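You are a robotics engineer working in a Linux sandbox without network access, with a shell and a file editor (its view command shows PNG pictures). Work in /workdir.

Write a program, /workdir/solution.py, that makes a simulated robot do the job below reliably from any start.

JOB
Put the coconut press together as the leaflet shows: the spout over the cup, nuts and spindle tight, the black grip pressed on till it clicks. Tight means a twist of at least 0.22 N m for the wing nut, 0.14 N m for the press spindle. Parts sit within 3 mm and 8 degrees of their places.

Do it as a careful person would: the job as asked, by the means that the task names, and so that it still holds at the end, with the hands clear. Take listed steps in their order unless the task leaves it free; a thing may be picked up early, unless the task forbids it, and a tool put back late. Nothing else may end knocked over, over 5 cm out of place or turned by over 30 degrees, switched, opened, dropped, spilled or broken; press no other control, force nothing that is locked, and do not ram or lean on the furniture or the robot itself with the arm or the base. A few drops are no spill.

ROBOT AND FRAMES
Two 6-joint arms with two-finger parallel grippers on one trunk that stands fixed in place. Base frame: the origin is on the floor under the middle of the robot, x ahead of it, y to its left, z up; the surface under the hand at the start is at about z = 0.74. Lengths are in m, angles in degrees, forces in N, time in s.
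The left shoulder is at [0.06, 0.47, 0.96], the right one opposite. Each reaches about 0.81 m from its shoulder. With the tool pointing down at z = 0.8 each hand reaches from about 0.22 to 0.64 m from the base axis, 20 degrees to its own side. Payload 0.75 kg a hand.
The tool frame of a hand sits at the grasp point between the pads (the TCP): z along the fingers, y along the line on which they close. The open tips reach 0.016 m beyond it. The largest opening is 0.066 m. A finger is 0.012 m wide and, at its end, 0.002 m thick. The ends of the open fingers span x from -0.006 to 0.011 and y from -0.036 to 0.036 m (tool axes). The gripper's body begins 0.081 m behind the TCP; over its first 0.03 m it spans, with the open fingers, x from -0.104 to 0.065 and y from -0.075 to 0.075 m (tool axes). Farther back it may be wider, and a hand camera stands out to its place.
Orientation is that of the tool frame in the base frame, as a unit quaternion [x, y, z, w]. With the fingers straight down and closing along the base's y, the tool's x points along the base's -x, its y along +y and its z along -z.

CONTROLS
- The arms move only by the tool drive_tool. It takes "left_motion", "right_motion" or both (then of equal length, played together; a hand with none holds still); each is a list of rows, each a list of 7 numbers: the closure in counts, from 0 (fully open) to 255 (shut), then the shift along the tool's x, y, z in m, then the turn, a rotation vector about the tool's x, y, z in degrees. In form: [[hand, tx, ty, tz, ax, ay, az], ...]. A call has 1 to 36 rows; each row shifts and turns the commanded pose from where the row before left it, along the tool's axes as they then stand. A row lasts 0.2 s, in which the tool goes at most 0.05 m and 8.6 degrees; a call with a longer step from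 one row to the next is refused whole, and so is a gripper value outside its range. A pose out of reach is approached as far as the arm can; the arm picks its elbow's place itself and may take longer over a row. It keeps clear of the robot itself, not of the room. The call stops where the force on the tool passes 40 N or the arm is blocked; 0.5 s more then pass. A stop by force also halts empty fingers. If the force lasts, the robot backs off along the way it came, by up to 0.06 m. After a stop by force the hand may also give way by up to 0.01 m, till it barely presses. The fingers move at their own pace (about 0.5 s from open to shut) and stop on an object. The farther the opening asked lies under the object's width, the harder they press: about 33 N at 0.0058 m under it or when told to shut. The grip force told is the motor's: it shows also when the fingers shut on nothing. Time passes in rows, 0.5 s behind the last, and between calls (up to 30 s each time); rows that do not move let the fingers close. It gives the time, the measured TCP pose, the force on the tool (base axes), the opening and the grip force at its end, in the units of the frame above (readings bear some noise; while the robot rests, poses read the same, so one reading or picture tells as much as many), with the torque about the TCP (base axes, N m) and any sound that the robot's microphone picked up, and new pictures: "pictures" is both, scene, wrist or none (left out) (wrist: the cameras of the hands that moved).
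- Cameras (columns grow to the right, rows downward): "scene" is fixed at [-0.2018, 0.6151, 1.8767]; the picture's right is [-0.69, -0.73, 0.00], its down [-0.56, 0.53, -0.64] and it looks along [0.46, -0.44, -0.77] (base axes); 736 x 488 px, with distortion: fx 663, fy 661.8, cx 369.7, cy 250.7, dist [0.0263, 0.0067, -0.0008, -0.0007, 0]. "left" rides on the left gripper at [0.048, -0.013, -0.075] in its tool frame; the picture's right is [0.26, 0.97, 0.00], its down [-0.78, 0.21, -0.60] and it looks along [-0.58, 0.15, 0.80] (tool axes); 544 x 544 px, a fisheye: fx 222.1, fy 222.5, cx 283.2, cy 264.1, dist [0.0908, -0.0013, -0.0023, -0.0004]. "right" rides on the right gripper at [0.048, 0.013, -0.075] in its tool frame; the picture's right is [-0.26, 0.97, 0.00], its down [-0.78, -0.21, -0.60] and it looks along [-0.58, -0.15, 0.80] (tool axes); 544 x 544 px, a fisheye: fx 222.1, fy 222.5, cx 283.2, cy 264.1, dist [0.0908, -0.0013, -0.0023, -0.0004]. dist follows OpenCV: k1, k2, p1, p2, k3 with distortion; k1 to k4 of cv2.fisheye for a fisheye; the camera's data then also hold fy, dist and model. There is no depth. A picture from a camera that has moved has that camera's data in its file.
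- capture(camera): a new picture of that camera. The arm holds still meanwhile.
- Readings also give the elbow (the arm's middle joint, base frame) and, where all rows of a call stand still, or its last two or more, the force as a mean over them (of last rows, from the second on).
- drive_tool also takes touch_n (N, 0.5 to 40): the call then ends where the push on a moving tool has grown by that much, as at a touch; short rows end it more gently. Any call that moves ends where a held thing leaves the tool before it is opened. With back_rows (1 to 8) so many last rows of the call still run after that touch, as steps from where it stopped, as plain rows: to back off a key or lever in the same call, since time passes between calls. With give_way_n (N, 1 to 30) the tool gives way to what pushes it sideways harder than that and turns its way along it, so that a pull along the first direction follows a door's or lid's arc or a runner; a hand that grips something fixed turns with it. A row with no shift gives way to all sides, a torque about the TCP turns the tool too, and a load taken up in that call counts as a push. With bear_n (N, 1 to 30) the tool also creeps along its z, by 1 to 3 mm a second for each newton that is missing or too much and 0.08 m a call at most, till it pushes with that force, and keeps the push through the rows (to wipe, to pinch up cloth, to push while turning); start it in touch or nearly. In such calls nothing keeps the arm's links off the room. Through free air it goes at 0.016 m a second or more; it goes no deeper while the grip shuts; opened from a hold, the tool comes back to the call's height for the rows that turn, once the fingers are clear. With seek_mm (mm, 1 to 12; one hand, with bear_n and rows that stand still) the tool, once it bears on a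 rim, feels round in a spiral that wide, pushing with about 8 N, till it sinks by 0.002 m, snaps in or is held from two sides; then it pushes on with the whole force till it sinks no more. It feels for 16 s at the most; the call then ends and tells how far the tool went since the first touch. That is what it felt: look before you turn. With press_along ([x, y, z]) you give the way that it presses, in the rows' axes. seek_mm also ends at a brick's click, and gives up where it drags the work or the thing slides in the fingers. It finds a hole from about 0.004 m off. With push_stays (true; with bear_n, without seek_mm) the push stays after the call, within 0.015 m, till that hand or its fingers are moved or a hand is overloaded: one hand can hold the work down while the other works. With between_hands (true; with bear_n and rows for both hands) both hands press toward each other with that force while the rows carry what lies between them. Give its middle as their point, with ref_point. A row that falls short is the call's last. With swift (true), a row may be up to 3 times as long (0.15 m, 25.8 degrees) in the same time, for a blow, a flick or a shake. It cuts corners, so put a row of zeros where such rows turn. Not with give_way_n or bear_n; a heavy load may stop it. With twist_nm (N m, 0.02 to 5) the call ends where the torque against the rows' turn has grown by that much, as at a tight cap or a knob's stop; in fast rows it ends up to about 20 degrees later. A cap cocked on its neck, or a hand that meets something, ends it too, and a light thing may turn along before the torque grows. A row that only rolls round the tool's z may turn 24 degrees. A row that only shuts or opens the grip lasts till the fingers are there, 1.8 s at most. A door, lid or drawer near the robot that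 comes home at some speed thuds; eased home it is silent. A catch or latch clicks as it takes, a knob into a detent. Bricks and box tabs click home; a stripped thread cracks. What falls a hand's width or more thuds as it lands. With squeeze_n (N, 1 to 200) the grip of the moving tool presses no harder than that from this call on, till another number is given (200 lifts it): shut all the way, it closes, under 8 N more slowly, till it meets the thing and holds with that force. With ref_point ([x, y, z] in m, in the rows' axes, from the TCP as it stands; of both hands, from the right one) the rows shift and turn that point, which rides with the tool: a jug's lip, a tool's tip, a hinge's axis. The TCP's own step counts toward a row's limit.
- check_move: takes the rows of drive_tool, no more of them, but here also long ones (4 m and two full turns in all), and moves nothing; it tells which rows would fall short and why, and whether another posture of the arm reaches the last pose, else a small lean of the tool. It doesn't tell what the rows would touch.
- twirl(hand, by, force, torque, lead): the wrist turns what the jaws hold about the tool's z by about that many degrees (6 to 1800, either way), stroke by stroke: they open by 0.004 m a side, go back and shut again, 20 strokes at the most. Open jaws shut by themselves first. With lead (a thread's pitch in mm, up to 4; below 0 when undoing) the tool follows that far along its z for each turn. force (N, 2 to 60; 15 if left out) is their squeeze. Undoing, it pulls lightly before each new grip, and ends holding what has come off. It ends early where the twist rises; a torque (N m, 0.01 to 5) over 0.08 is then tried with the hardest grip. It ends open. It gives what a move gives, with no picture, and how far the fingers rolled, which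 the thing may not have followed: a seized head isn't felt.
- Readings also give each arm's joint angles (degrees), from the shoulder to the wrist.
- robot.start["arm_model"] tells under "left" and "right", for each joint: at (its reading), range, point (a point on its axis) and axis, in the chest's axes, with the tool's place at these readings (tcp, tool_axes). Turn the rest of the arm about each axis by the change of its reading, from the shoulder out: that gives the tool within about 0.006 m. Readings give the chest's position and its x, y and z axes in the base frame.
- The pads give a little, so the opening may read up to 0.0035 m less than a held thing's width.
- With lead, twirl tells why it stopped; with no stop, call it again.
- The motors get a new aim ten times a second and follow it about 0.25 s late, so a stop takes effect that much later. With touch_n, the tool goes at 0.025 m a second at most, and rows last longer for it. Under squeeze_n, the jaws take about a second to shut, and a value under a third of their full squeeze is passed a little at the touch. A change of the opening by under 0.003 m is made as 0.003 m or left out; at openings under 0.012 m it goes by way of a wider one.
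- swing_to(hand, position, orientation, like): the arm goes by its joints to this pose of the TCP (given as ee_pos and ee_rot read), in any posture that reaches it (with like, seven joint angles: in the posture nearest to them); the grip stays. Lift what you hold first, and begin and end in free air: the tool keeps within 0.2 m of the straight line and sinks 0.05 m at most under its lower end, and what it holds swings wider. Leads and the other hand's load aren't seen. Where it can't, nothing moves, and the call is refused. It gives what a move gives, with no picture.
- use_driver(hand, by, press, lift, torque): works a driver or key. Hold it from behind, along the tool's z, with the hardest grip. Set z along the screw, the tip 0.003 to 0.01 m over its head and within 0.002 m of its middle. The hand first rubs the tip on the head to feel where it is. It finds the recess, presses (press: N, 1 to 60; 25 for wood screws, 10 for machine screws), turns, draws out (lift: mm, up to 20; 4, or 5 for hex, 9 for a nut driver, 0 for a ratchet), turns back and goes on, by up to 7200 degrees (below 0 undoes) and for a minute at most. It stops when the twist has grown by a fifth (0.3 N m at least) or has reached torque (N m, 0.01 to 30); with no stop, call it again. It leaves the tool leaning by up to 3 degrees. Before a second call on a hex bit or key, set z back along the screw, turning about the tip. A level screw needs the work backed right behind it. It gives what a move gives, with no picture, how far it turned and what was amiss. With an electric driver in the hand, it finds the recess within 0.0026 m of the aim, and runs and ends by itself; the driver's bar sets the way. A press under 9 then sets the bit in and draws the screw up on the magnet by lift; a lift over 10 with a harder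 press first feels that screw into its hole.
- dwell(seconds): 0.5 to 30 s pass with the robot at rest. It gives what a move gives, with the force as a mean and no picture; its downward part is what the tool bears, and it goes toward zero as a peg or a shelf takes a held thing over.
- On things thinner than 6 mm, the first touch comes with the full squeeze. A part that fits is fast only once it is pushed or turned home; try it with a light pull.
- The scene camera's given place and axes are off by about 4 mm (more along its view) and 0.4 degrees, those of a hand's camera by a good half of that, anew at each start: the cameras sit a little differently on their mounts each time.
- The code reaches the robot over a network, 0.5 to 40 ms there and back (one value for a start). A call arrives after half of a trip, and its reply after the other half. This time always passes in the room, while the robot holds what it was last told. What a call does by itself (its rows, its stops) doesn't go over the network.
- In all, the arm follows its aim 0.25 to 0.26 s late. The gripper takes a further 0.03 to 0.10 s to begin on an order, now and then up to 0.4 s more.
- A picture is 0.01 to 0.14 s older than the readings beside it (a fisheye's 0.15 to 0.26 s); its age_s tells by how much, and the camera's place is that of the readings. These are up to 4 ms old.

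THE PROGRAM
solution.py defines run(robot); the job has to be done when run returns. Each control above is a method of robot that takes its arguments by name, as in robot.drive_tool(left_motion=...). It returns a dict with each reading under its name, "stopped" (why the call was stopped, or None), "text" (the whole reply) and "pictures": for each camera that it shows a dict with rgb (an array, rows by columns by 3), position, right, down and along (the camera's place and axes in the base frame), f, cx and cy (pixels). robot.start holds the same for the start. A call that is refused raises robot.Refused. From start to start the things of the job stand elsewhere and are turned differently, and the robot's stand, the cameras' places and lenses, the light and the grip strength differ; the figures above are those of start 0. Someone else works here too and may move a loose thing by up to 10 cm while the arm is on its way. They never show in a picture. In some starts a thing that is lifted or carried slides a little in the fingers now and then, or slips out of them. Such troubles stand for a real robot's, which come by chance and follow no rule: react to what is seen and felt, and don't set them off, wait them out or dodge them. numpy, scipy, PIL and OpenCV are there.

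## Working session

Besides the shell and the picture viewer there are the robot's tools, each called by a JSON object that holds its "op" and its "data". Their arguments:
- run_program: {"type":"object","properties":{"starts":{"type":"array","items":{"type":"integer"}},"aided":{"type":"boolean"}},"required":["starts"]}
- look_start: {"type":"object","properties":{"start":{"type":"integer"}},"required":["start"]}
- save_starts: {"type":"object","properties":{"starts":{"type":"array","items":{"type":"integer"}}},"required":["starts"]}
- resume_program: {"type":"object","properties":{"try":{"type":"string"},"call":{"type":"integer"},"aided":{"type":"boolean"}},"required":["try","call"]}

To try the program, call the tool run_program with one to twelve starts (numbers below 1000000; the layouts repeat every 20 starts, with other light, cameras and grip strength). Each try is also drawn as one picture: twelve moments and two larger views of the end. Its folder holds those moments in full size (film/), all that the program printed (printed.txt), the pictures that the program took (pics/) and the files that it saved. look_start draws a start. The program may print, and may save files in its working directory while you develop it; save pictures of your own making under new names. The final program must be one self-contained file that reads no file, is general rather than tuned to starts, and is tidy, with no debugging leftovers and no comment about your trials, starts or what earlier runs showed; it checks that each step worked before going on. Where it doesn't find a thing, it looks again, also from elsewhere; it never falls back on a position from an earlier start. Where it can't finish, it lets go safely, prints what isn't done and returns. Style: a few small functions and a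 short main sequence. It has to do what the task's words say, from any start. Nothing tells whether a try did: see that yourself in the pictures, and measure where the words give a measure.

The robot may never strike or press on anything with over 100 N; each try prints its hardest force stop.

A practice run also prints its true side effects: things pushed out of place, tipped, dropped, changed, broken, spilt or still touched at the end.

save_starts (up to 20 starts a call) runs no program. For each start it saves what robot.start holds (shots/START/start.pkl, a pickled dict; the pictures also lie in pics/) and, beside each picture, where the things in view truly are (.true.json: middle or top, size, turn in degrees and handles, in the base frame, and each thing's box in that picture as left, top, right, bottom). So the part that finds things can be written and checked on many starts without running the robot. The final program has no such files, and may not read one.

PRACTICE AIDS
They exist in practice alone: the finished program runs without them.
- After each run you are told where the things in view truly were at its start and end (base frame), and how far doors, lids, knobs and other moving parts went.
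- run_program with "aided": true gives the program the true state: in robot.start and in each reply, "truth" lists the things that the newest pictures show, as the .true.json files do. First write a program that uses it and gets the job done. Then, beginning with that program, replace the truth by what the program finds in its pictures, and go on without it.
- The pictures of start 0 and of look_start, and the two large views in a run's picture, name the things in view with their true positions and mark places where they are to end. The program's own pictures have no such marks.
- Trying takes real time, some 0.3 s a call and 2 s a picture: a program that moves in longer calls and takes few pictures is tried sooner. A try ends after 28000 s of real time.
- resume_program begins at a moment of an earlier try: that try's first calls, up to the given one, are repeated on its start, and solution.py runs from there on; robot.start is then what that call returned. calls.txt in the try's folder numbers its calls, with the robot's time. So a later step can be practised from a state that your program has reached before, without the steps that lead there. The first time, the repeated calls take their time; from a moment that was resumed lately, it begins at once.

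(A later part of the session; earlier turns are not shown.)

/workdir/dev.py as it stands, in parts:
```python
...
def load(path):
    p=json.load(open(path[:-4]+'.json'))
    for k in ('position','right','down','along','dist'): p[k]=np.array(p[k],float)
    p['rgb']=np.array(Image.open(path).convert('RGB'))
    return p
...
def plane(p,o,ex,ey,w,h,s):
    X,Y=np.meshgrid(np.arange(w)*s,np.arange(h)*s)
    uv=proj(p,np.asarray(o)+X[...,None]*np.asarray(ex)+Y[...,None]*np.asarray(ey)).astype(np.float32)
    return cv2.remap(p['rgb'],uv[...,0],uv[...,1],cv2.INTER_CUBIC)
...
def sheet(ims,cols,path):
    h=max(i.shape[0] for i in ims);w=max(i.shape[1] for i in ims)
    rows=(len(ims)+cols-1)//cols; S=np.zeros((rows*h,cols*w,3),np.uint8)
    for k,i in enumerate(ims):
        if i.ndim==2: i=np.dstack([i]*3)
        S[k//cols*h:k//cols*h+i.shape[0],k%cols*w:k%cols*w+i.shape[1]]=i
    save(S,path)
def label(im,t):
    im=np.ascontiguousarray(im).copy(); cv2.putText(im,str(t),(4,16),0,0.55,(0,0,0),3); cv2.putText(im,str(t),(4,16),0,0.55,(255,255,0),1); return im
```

View /workdir/tmp/a.png

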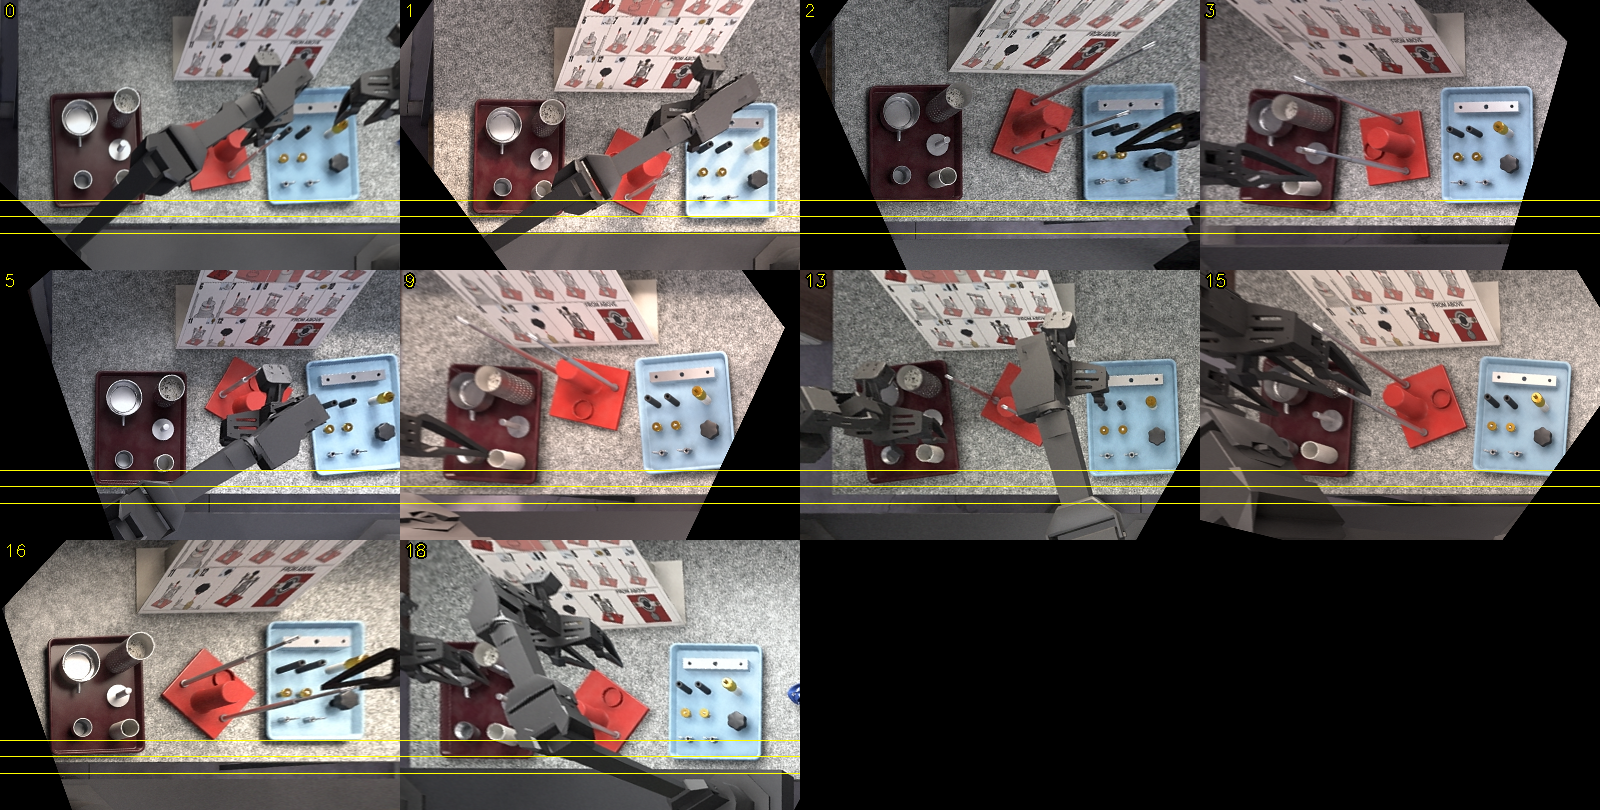

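View /workdir/tmp/b.png

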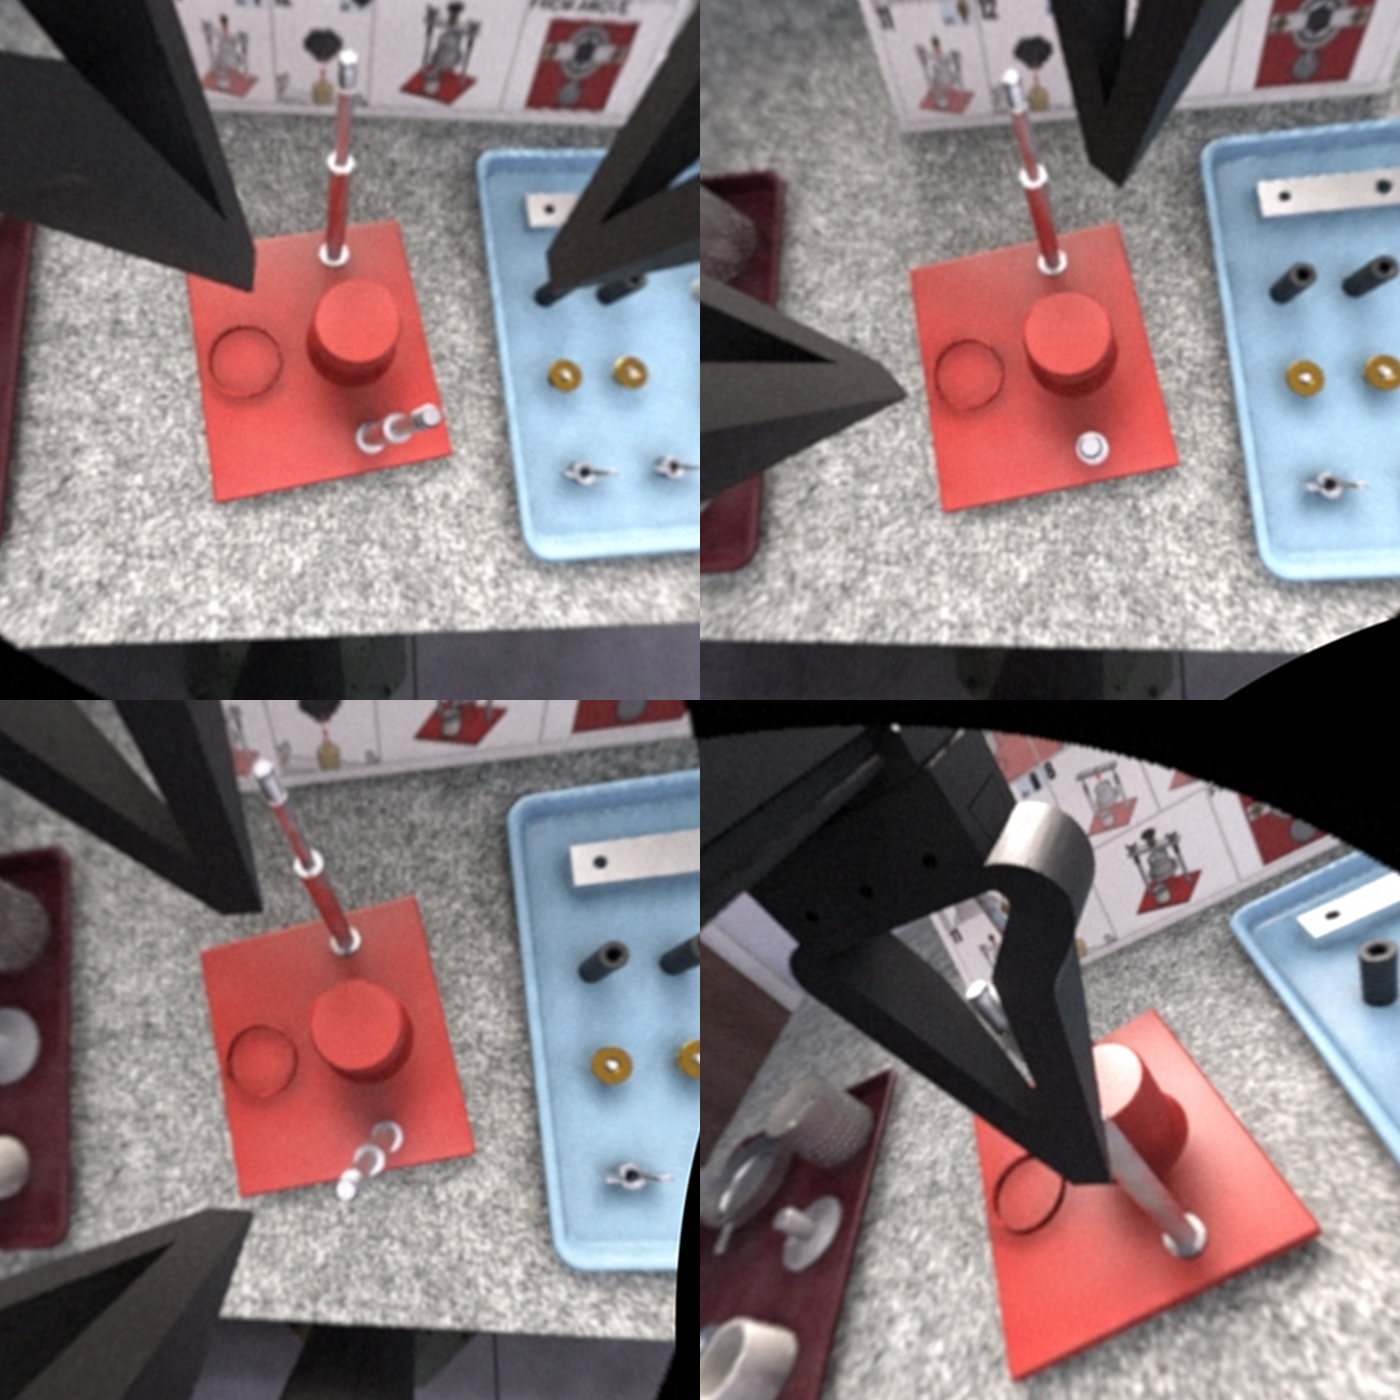

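```bash
cd /workdir; mkdir -p src; cat > src/kin.py <<'EOF'
import numpy as np, pickle
from scipy.spatial.transform import Rotation as Rot
DOWN=np.diag([-1.,1,-1])
UPPER,FORE,HAND,BEND=0.30594,0.3,0.1997,np.arctan2(0.06,0.3)
def rot(axis,a): return Rot.from_rotvec(np.array(axis,float)*a).as_matrix()
X,Y,Z=np.eye(3)
def ori(yaw=0,lean=0,toward=0):
    t=np.radians(toward)
    return rot([np.sin(t),-np.cos(t),0],np.radians(lean))@rot(Z,np.radians(yaw))@DOWN
def shoulder(side): return np.array([0.06,0.47 if side=='left' else -0.47,0.96])
def fk(side,q):
    A=rot(Z,q[0]); e=shoulder(side)+A@rot(Y,q[1]+BEND)@Z*UPPER
    F=A@rot(Y,q[1]+q[2]); w=e+F@Z*FORE
    R=F@rot(Z,q[3])@rot(Y,q[4])@rot(Z,q[5])
    return w+R@Z*HAND,R
def ik(side,p,R):
    w=p-R[:,2]*HAND-shoulder(side); d=np.linalg.norm(w)
    q0=np.arctan2(w[1],w[0]); c=(d*d-UPPER**2-FORE**2)/(2*UPPER*FORE)
    if c>0.995: return None
    b=np.arccos(c); q1=np.arctan2(np.hypot(w[0],w[1]),w[2])-np.arctan2(FORE*np.sin(b),UPPER+FORE*c)-BEND; q2=b+BEND
    M=(rot(Z,q0)@rot(Y,q1+q2)).T@R
    return np.array([q0,q1,q2,np.arctan2(M[1,2],M[0,2]),np.arccos(M[2,2]),np.arctan2(M[2,1],-M[2,0])])
def joints(side,r):
    j=np.radians(r[side+'_joint angles'])[[0,1,3,4,5,6]]
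    return j*([-1,1,1,-1,1,-1] if side=='left' else 1)
def read(side,r): return np.array(r[side+'_ee_pos']),Rot.from_quat(r[side+'_ee_rot']).as_matrix()
EOF
cat > src/x_arm.py <<'EOF'
LOG=[]
class Arm:
    def __init__(s,robot,name):
        s.r=robot;s.n=name;s.last=robot.start;s.p,s.R=read(name,robot.start);s.g=0
    def log(s,r,tag=None):
        s.last=r
        e={k:(v if k!='pictures' else {c:{a:b for a,b in x.items() if a!='rgb'} for c,x in v.items()}) for k,v in r.items()}
        e.update(side=s.n,cmd=(s.p.copy(),s.R.copy()),tag=tag,g=s.g);LOG.append(e)
        q,Q=read(s.n,r)
        print(len(LOG),s.n,tag,'cmd',s.p.round(3),'err',((q-s.p)*1e3).round(1),Rot.from_matrix(Q@s.R.T).as_rotvec(degrees=True).round(1),r['stopped'],r.get(s.n+'_mean force',r[s.n+'_ft_force']),r[s.n+'_finger_gap'],r[s.n+'_finger_force'])
        return r
    def go(s,p,R,pic=False,step=0.03,tag=None,still=2,**kw):
        p=np.array(p,float);rv=Rot.from_matrix(s.R.T@R).as_rotvec(degrees=True)
        if ik(s.n,p,R) is None: print('UNREACHABLE',p); return
        n=int(max(1,np.ceil(np.linalg.norm(p-s.p)/step),np.ceil(np.linalg.norm(rv)/8)))
        rows=[];Rc=s.R
        for i in range(n):
            rows.append([s.g,*(Rc.T@(p-s.p)/n),*(rv/n)]);Rc=Rc@Rot.from_rotvec(rv/n,degrees=True).as_matrix()
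        rows+=[[s.g,0,0,0,0,0,0]]*still
        r=s.r.drive_tool(**{s.n+'_motion':[[float(v) for v in x] for x in rows]},pictures={True:'wrist',False:'none'}.get(pic,pic),**kw)
        s.p,s.R=p,R
        return s.log(r,tag)
    def goq(s,q,**kw): return s.go(*fk(s.n,q),**kw)
    def grip(s,g,pic=False,**kw):
        s.g=g; return s.go(s.p,s.R,pic,tag='grip',still=4,**kw)
EOF
cat > src/x2.py <<'EOF'
def run(robot):
    try: main(robot)
    finally: pickle.dump(LOG,open('log.pkl','wb'))
def main(robot):
    L,R=Arm(robot,'left'),Arm(robot,'right')
    L.go(L.p+[0,0,0.05],ori())
    L.go([0.35,0.30,1.0],ori())
    R.go([0.35,-0.10,1.0],ori())
    q0=ik('right',R.p,R.R)
    for j in range(6):
        for d in [2,1.6,1.2,0.8,0.4,0,-0.4,-0.8,-0.9,-1.0,-1.1,-0.7,-0.3,0.1,0.5,0.6,0.7,0]:
            q=q0.copy();q[j]+=np.radians(d);R.goq(q,tag=('stair',j,d))
    for yaw in [0,45,90,135,180,135,90,45,0,-45,-90,-45,0]:
        R.go([0.38,-0.10,0.99],ori(yaw),True,tag=('roll',yaw))
    for p,o in [([0.30,-0.05,0.99],ori()),([0.30,-0.20,0.99],ori()),([0.45,-0.20,0.99],ori(60)),([0.45,-0.20,0.90],ori(90)),([0.43,-0.17,0.90],ori(90,20,90)),([0.43,-0.20,1.0],ori(90,20,90)),([0.45,-0.04,0.99],ori(0,20,45)),([0.52,-0.08,1.0],ori(0,25,30))]:
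        R.go(p,o,True,tag='view')
    for p in [[0.62,-0.05,1.0],[0.66,-0.12,0.99],[0.68,-0.2,0.98],[0.66,-0.2,0.90]]:
        R.go(p,ori(0,35,15),True,tag='leaflet')
    R.go([0.6,-0.2,1.0],ori(0,25,15))
    R.go([0.42,-0.32,0.95],ori())
    for g in [0,60,120,180,220,255]: R.grip(g,True)
    R.grip(0)
    L.go([0.36,0.10,0.99],ori(),True,tag='view')
    L.go([0.40,0.12,0.99],ori(-60),True,tag='view')
    L.go([0.42,0.12,0.86],ori(-90),True,tag='view')
    L.go([0.42,0.08,0.80],ori(-90,20,-90),True,tag='view')
    L.go([0.42,0.15,1.0],ori(-30))
    L.go([0.62,0.10,1.0],ori(0,35,-15),True,tag='leaflet')
    L.go([0.66,0.10,0.93],ori(0,35,-15),True,tag='leaflet')
    L.go([0.6,0.15,1.0],ori(0,25,-15))
    L.go([0.42,0.32,0.95],ori())
    for g in [0,120,255]: L.grip(g,True)
    L.grip(0)
EOF
cat src/kin.py src/x_arm.py src/x2.py > solution.py
cd src; python3 -c "
from kin import *
for e in pickle.load(open('../runs/002_start0/log.pkl','rb'))[:37:3]:
  for s in ['left','right']:
    p,R=read(s,e); q=joints(s,e); P,Q=fk(s,q); k=ik(s,p,R)
    print(s,((P-p)*1e3).round(1),Rot.from_matrix(Q@R.T).as_rotvec(degrees=True).round(2), None if k is None else np.degrees(k-q).round(2))
print(ori(0,20,0)[:,2], ori(0,20,90)[:,2])
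"
```

```text
left [ 0.3 -0.1 -0.1] [ 0.03  0.06 -0.03] [-0.03 -0.15  0.23  0.03 -0.14 -0.06]
right [ 0.1 -0.1  0.1] [-0.02  0.1  -0.03] [ 0.04 -0.06  0.1  -0.05 -0.14  0.02]
left [0.8 0.3 0.2] [ 0.03 -0.01 -0.02] [-0.08 -0.09  0.17 -0.03 -0.08 -0.09]
right [ 0.6  0.5 -0.1] [ 0.01 -0.04  0.16] [-0.04 -0.1   0.13  0.01  0.02  0.12]
left [ 0.3 -0.2 -0.5] [ 0.06 -0.07 -0.1 ] [ 0.04 -0.07  0.04 -0.08  0.09 -0.04]
right [ 0.3  0.6 -0.1] [-0.02  0.11  0.15] [-0.05 -0.16  0.2  -0.02 -0.15  0.1 ]
left [ 0.2 -0.4 -0.5] [ 0.08  0.12 -0.1 ] [ 0.03 -0.19  0.22 -0.01 -0.18 -0.06]
right [ 0.2  0.5 -0.1] [0.02 0.02 0.15] [-0.05 -0.08  0.09 -0.02 -0.01  0.1 ]
left [0.7 0.1 0.2] [-0.03 -0.01 -0.04] [-0.09 -0.07  0.11  0.03 -0.02 -0.15]
right [ 0.7 -0.1  0.1] [-0.06  0.04  0.03] [ 0.04 -0.15  0.21  0.04 -0.12  0.06]
left [ 0.1  0.  -0.2] [ 0.04  0.13 -0.14] [-0.01 -0.12  0.09  0.01 -0.11 -0.15]
right [0.2 0.4 0.1] [-0.01  0.04  0.13] [-0.04 -0.08  0.14 -0.   -0.1   0.1 ]
left [ 0.5 -0.3  0.4] [-0.07  0.08 -0.14] [-0.04 -0.1   0.19  0.1  -0.14 -0.22]
right [ 0.3 -0.1  0.2] [ 0.06 -0.03  0.12] [ 0.04  0.    0.03 -0.04  0.02  0.18]
left [0.6 0.1 0.5] [ 0.01 -0.02 -0.04] [-0.05 -0.04  0.16 -0.02 -0.1  -0.08]
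right [ 0.4 -0.3 -0.5] [-0.07  0.13  0.11] [ 0.02 -0.19  0.22  0.05 -0.17  0.1 ]
left [ 0.1 -0.2 -0.1] [-0.08  0.02 -0.12] [-0.02 -0.02  0.01  0.08  0.02 -0.17]
right [-0.1  0.3  0. ] [-0.02  0.03  0.05] [-0.05 -0.02  0.02  0.   -0.04 -0.  ]
left [ 0.4 -0.3  0.5] [-0.04 -0.06 -0.12] [ 0.02 -0.01  0.12  0.01 -0.05 -0.1 ]
right [ 0.1 -0.2 -0.7] [-0.1  -0.03  0.09] None
left [ 0.3 -0.2  0.2] [-0.04 -0.06 -0.12] [ 0.01 -0.01  0.06  0.01  0.01 -0.11]
right [-0.1  0.2  0.3] [ 0.07 -0.03  0.08] None
left [ 0.3 -0.2  0.1] [-0.04 -0.06 -0.12] [ 0.01 -0.01  0.04  0.01  0.03 -0.11]
right [ 0.2  0.2 -0.6] [-0.11  0.15  0.06] [ 0.02 -0.21  0.26 -0.04 -0.23  0.07]
left [ 0.2 -0.3 -0.2] [-0.04  0.06 -0.12] [ 0.01 -0.09  0.07  0.06 -0.02 -0.14]
right [ 0.5 -0.  -0.3] [-0.06  0.07  0.03] [ 0.04 -0.26  0.39  0.02 -0.22  0.11]
[ 0.34202014  0.         -0.93969262] [ 2.09426937e-17  3.42020143e-01 -9.39692621e-01]
```

{"op": "run_program", "data": {"starts": [0], "aided": true}}

```text
start 0: the program ran to its end; ended at 216 s after 155 calls; force stops 0; side effects: none; picture: runs/003_start0/film.png
truly, at the start (base frame, m): press frame middle [0.437, -0.037, 0.842], turned -169.0 degrees; milk cup middle [0.344, 0.246, 0.764], turned -87.0 degrees; milk strainer middle [0.349, 0.362, 0.755], turned -87.0 degrees; drip pan middle [0.516, 0.371, 0.757], turned -87.0 degrees; press basket middle [0.549, 0.249, 0.778], turned -87.0 degrees; plunger middle [0.447, 0.248, 0.762], turned -87.0 degrees; post spacer middle [0.486, -0.232, 0.763], turned -87.0 degrees; post spacer middle [0.488, -0.287, 0.763], turned -87.0 degrees; cross bar middle [0.565, -0.313, 0.75], turned -87.0 degrees; thick washer middle [0.416, -0.235, 0.757], turned -87.0 degrees; thick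 washer middle [0.418, -0.29, 0.757], turned -87.0 degrees; wing nut middle [0.341, -0.243, 0.754], turned -87.0 degrees; wing nut middle [0.344, -0.315, 0.754], turned -87.0 degrees; press spindle middle [0.492, -0.377, 0.776], turned -87.0 degrees; star grip middle [0.398, -0.391, 0.757], turned -87.0 degrees; fittings tray middle [0.455, -0.318, 0.755], turned -87.0 degrees
truly, at the end (base frame, m): press frame middle [0.437, -0.037, 0.842], turned -169.0 degrees; milk cup middle [0.344, 0.246, 0.764], turned -87.0 degrees; milk strainer middle [0.349, 0.362, 0.755], turned -87.0 degrees; drip pan middle [0.516, 0.371, 0.757], turned -87.0 degrees; press basket middle [0.549, 0.249, 0.778], turned -87.0 degrees; plunger middle [0.447, 0.248, 0.762], turned -87.0 degrees; post spacer middle [0.486, -0.232, 0.763], turned -87.0 degrees; post spacer middle [0.488, -0.287, 0.763], turned -87.0 degrees; cross bar middle [0.565, -0.313, 0.75], turned -87.0 degrees; thick washer middle [0.416, -0.235, 0.757], turned -87.0 degrees; thick washer middle [0.418, -0.29, 0.757], turned -87.0 degrees; wing nut middle [0.341, -0.243, 0.754], turned -87.0 degrees; wing nut middle [0.344, -0.315, 0.754], turned -87.0 degrees; press spindle middle [0.492, -0.377, 0.776], turned -87.0 degrees; star grip middle [0.398, -0.391, 0.757], turned -87.0 degrees; fittings tray middle [0.455, -0.318, 0.755], turned -87.0 degrees
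None [-4.55, -2.68, -1.02] 0.0659 0.1
134 right leaflet cmd [ 0.66 -0.2   0.9 ] err [ -2.1  -2.2 -17.1] [-0.6  1.7 -0.3] None [4.93, 2.72, -0.91] 0.0659 0.1
135 right None cmd [ 0.6 -0.2  1. ] err [  0.6  -1.  -19.9] [-0.8  1.6 -0.2] None [0.79, 0.4, -1.32] 0.0659 0.0
136 right None cmd [ 0.42 -0.32  0.95] err [ 1.3  2.7 -6.6] [ 0.1  0.6 -0.2] None [2.72, 1.1, -0.49] 0.0659 0.0
137 right grip cmd [ 0.42 -0.32  0.95] err [ 1.1  2.6 -6.4] [ 0.1  0.6 -0.2] None [2.68, 1.34, -0.48] 0.0659 0.1
138 right grip cmd [ 0.42 -0.32  0.95] err [ 0.4  2.4 -6. ] [ 0.1  0.7 -0.2] None [2.66, 1.26, -0.26] 0.05 0.2
139 right grip cmd [ 0.42 -0.32  0.95] err [ 0.2  2.4 -5.9] [ 0.2  0.7 -0.1] None [2.46, 1.09, -0.34] 0.0351 0.0
140 right grip cmd [ 0.42 -0.32  0.95] err [ 0.2  2.  -5.9] [0.2 0.7 0. ] None [2.04, 1.12, -0.16] 0.0189 0.0
141 right grip cmd [ 0.42 -0.32  0.95] err [ 0.   1.  -6.9] [0.  0.6 0.1] None [2.9, 1.06, -0.04] 0.01 0.1
142 right grip cmd [ 0.42 -0.32  0.95] err [-0.1  1.1 -6.7] [0.1 0.6 0.1] None [1.61, 0.73, -0.84] 0.0 25.7
143 right grip cmd [ 0.42 -0.32  0.95] err [-0.3  1.2 -6.5] [0.2 0.6 0.1] None [1.16, 0.72, -0.91] 0.0659 0.0
144 left view cmd [0.36 0.1  0.99] err [-1.7  0.8  1.7] [-0.3  0.   0.1] None [-1.83, 2.57, -1.09] 0.0659 0.0
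145 left view cmd [0.4  0.12 0.99] err [-1.1  0.7  1.3] [-0.1  0.2  0.2] None [-2.48, 2.62, -1.02] 0.0659 0.0
146 left view cmd [0.42 0.12 0.86] err [-0.1 -0.7  5.4] [-0.5 -0.2  0.1] None [-0.13, 0.11, 0.59] 0.0659 0.0
147 left view cmd [0.42 0.08 0.8 ] err [ 1.9 -2.4  7.6] [-0.6 -0.3 -0.1] None [0.26, -0.85, 1.02] 0.0659 0.1
148 left None cmd [0.42 0.15 1.  ] err [-1.4 -0.3 -9.6] [ 0.7  1.1 -0.3] None [0.92, -0.68, -1.14] 0.0659 0.1
149 left leaflet cmd [0.62 0.1  1.  ] err [ 0.3 -1.7  4.9] [-0.7  0.2 -0.2] None [-2.08, 1.18, 0.22] 0.0659 0.1
UNREACHABLE [0.66 0.1  0.93]
150 left None cmd [0.6  0.15 1.  ] err [  1.5   1.4 -18.5] [0.6 1.7 0.3] None [2.67, -1.63, -0.57] 0.0659 0.0
151 left None cmd [0.42 0.32 0.95] err [ 1.4 -2.4 -3. ] [-0.2  0.3  0. ] None [2.64, -1.25, -0.77] 0.0659 0.0
152 left grip cmd [0.42 0.32 0.95] err [ 1.1 -2.3 -3. ] [-0.2  0.3  0.1] None [2.66, -1.16, -0.67] 0.0659 0.1
153 left grip cmd [0.42 0.32 0.95] err [ 0.3 -2.6 -3.4] [-0.5  0.6  0. ] None [2.77, -1.24, -0.43] 0.0351 0.3
154 left grip cmd [0.42 0.32 0.95] err [ 0.2 -2.5 -3.3] [-0.5  0.6  0. ] None [2.43, -0.95, -0.55] 0.0 25.5
155 left grip cmd [0.42 0.32 0.95] err [ 0.  -2.4 -3.2] [-0.5  0.6  0. ] None [2.13, -1.16, -0.58] 0.0659 0.1
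```

```bash
cd /workdir; ls runs; cd src; python3 -c "
from kin import *
import glob
L=pickle.load(open(sorted(glob.glob('../runs/*/log.pkl'))[-1],'rb'))
q0=None
np.set_printoptions(suppress=True,linewidth=200)
for e in L:
    if e['tag'] and e['tag'][0]=='stair':
        q=ik('right',*read('right',e)); qc=ik('right',*e['cmd']); qj=joints('right',e)
        if q0 is None: q0=qc.copy(); q0[0]-=np.radians(2)
        j=e['tag'][1]
        if e['tag'][2]==2: print('\njoint',j,'all err',np.degrees(qj-qc).round(1))
        print('%.1f>%.2f'%(e['tag'][2],np.degrees(qj-q0)[j]),end=' ')
"
```

```text
002_start0
003_start0

joint 0 all err [-0.1  0.1 -0.4  0.1  0.4 -0. ]
2.0>1.89 1.6>1.79 1.2>1.29 0.8>0.89 0.4>0.59 0.0>0.19 -0.4>-0.21 -0.8>-0.71 -0.9>-0.71 -1.0>-0.81 -1.1>-0.91 -0.7>-0.91 -0.3>-0.41 0.1>-0.11 0.5>0.29 0.6>0.39 0.7>0.49 0.0>0.19 
joint 1 all err [ 0.1 -0.4 -0.2  0.   0.  -0.2]
2.0>1.55 1.6>1.55 1.2>1.55 0.8>1.55 0.4>1.55 0.0>1.45 -0.4>0.85 -0.8>0.65 -0.9>0.65 -1.0>0.55 -1.1>0.45 -0.7>0.45 -0.3>0.45 0.1>0.35 0.5>0.45 0.6>0.45 0.7>0.45 0.0>0.45 
joint 2 all err [ 0.1  0.6 -0.4  0.   0.1  0.2]
2.0>1.60 1.6>1.60 1.2>1.20 0.8>0.50 0.4>0.00 0.0>-0.10 -0.4>-0.60 -0.8>-1.10 -0.9>-1.10 -1.0>-1.40 -1.1>-1.50 -0.7>-1.20 -0.3>-0.70 0.1>-0.50 0.5>-0.10 0.6>-0.10 0.7>0.00 0.0>-0.40 
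joint 3 all err [ 0.1  0.5 -0.4 -0.4  0.3  0.3]
2.0>1.60 1.6>1.50 1.2>1.00 0.8>1.00 0.4>0.50 0.0>0.00 -0.4>-0.60 -0.8>-0.60 -0.9>-1.00 -1.0>-1.10 -1.1>-1.10 -0.7>-0.80 -0.3>-0.80 0.1>0.00 0.5>0.20 0.6>0.20 0.7>0.20 0.0>0.20 
joint 4 all err [ 0.1  0.4 -0.3 -0.1 -0.1  0.2]
2.0>1.94 1.6>1.84 1.2>1.84 0.8>1.34 0.4>0.84 0.0>0.84 -0.4>0.34 -0.8>-0.06 -0.9>-0.16 -1.0>-0.16 -1.1>-0.16 -0.7>-0.16 -0.3>-0.06 0.1>0.34 0.5>0.44 0.6>0.44 0.7>1.04 0.0>0.54 
joint 5 all err [ 0.1  0.5 -0.5 -0.2  0.4  0.1]
2.0>2.09 1.6>1.79 1.2>1.79 0.8>1.19 0.4>0.79 0.0>0.49 -0.4>-0.31 -0.8>-0.31 -0.9>-0.61 -1.0>-0.61 -1.1>-0.61 -0.7>-0.61 -0.3>-0.21 0.1>0.19 0.5>0.59 0.6>0.59 0.7>0.59 0.0>-0.01 
```

```bash
cd /workdir; python3 -c "
from dev import *
import glob
L=pickle.load(open('runs/003_start0/log.pkl','rb'))
fs=sorted(glob.glob('runs/003_start0/pics/*.png'))[3:]
es=[(i,e) for i,e in enumerate(L) if e['pictures']]
for f,(i,e) in zip(fs,es): print(f[-13:],i+1,e['tag'],end='; ')
lf=[f for f,(i,e) in zip(fs,es) if e['tag']=='leaflet']
a=np.radians(60)
ims=[plane(load(f),[0.69+0.3*np.cos(a),0.12,0.74+0.3*np.sin(a)],[0,-1,0],[-np.cos(a),0,-np.sin(a)],960,660,0.0005) for f in [lf[0],lf[1],lf[3],lf[4]]]
sheet(ims,2,'tmp/a.png')
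"
```

```text
134_right.png 112 ('roll', 0); 135_right.png 113 ('roll', 45); 136_right.png 114 ('roll', 90); 137_right.png 115 ('roll', 135); 139_right.png 116 ('roll', 180); 140_right.png 117 ('roll', 135); 141_right.png 118 ('roll', 90); 142_right.png 119 ('roll', 45); 144_right.png 120 ('roll', 0); 145_right.png 121 ('roll', -45); 146_right.png 122 ('roll', -90); 147_right.png 123 ('roll', -45); 149_right.png 124 ('roll', 0); 150_right.png 125 view; 151_right.png 126 view; 152_right.png 127 view; 154_right.png 128 view; 155_right.png 129 view; 156_right.png 130 view; 157_right.png 131 view; 158_right.png 132 view; 160_right.png 133 leaflet; 161_right.png 134 leaflet; 164_right.png 137 grip; 166_right.png 138 grip; 167_right.png 139 grip; 168_right.png 140 grip; 169_right.png 141 grip; 170_right.png 142 grip; /173_left.png 144 view; /174_left.png 145 view; /175_left.png 146 view; /176_left.png 147 view; /179_left.png 149 leaflet; /182_left.png 152 grip; /183_left.png 153 grip; /184_left.png 154 grip; Traceback (most recent call last):
  File "<string>", line 10, in <module>
    ims=[plane(load(f),[0.69+0.3*np.cos(a),0.12,0.74+0.3*np.sin(a)],[0,-1,0],[-np.cos(a),0,-np.sin(a)],960,660,0.0005) for f in [lf[0],lf[1],lf[3],lf[4]]]
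                                                                                                                                             ~~^^^
IndexError: list index out of range
```

View /workdir/tmp/a.png

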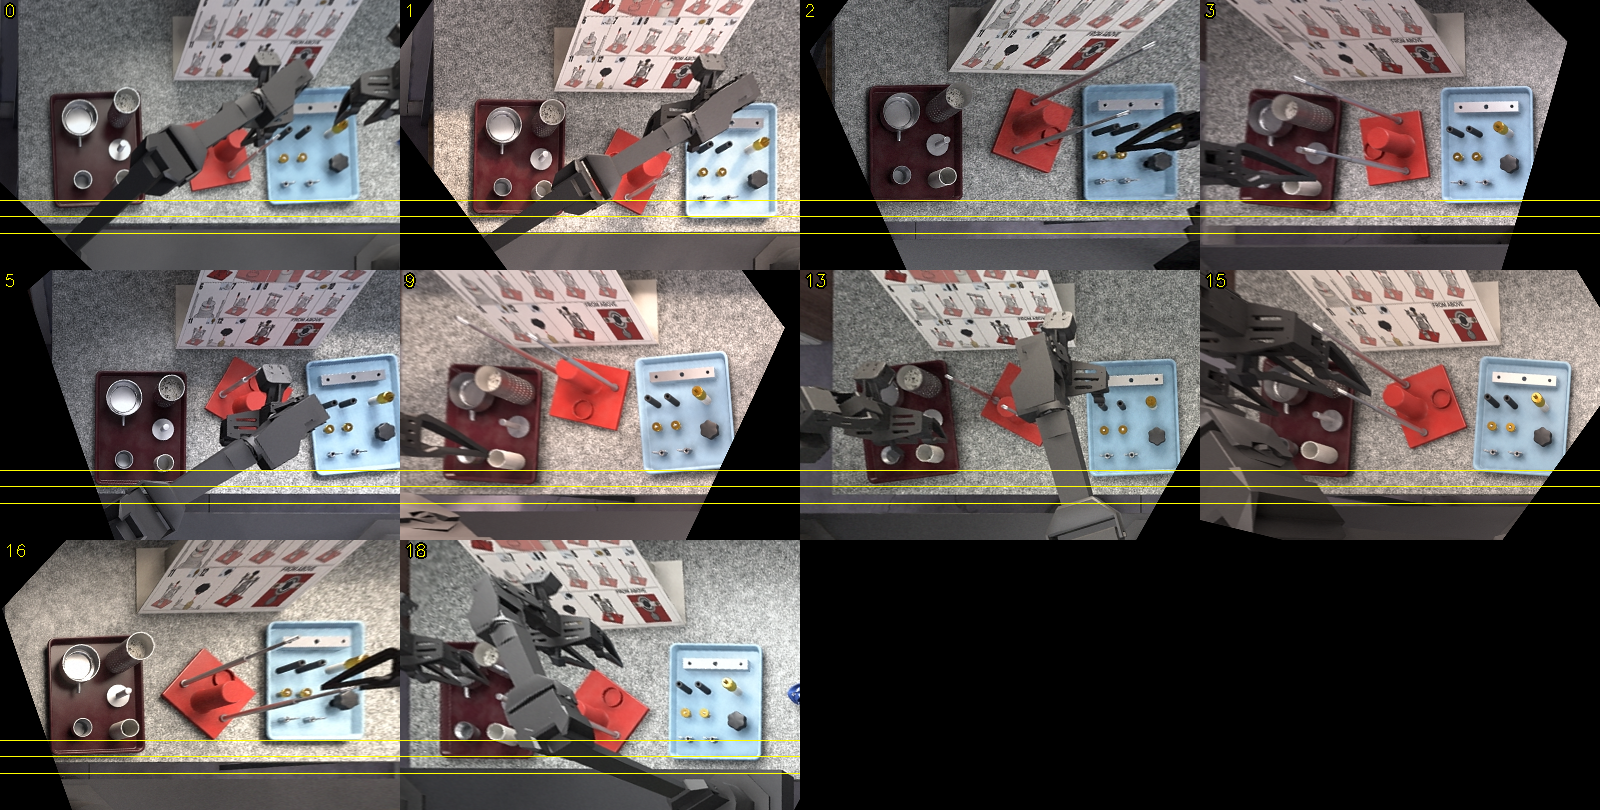

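```bash
cd /workdir; python3 -c "
from dev import *
d='runs/003_start0/pics/'
a=np.radians(60)
ims=[plane(load(d+f),[0.68+0.33*np.cos(a),0.12,0.74+0.33*np.sin(a)],[0,-1,0],[-np.cos(a),0,-np.sin(a)],900,700,0.0005) for f in ['160_right.png','161_right.png','179_left.png','158_right.png']]
sheet(ims,2,'tmp/a.png')
sheet([label(load(d+f+'.png')['rgb'],f) for f in ['154_right','155_right','157_right','167_right','170_right','175_left']],3,'tmp/b.png')
"
```

```text
(no output)
```

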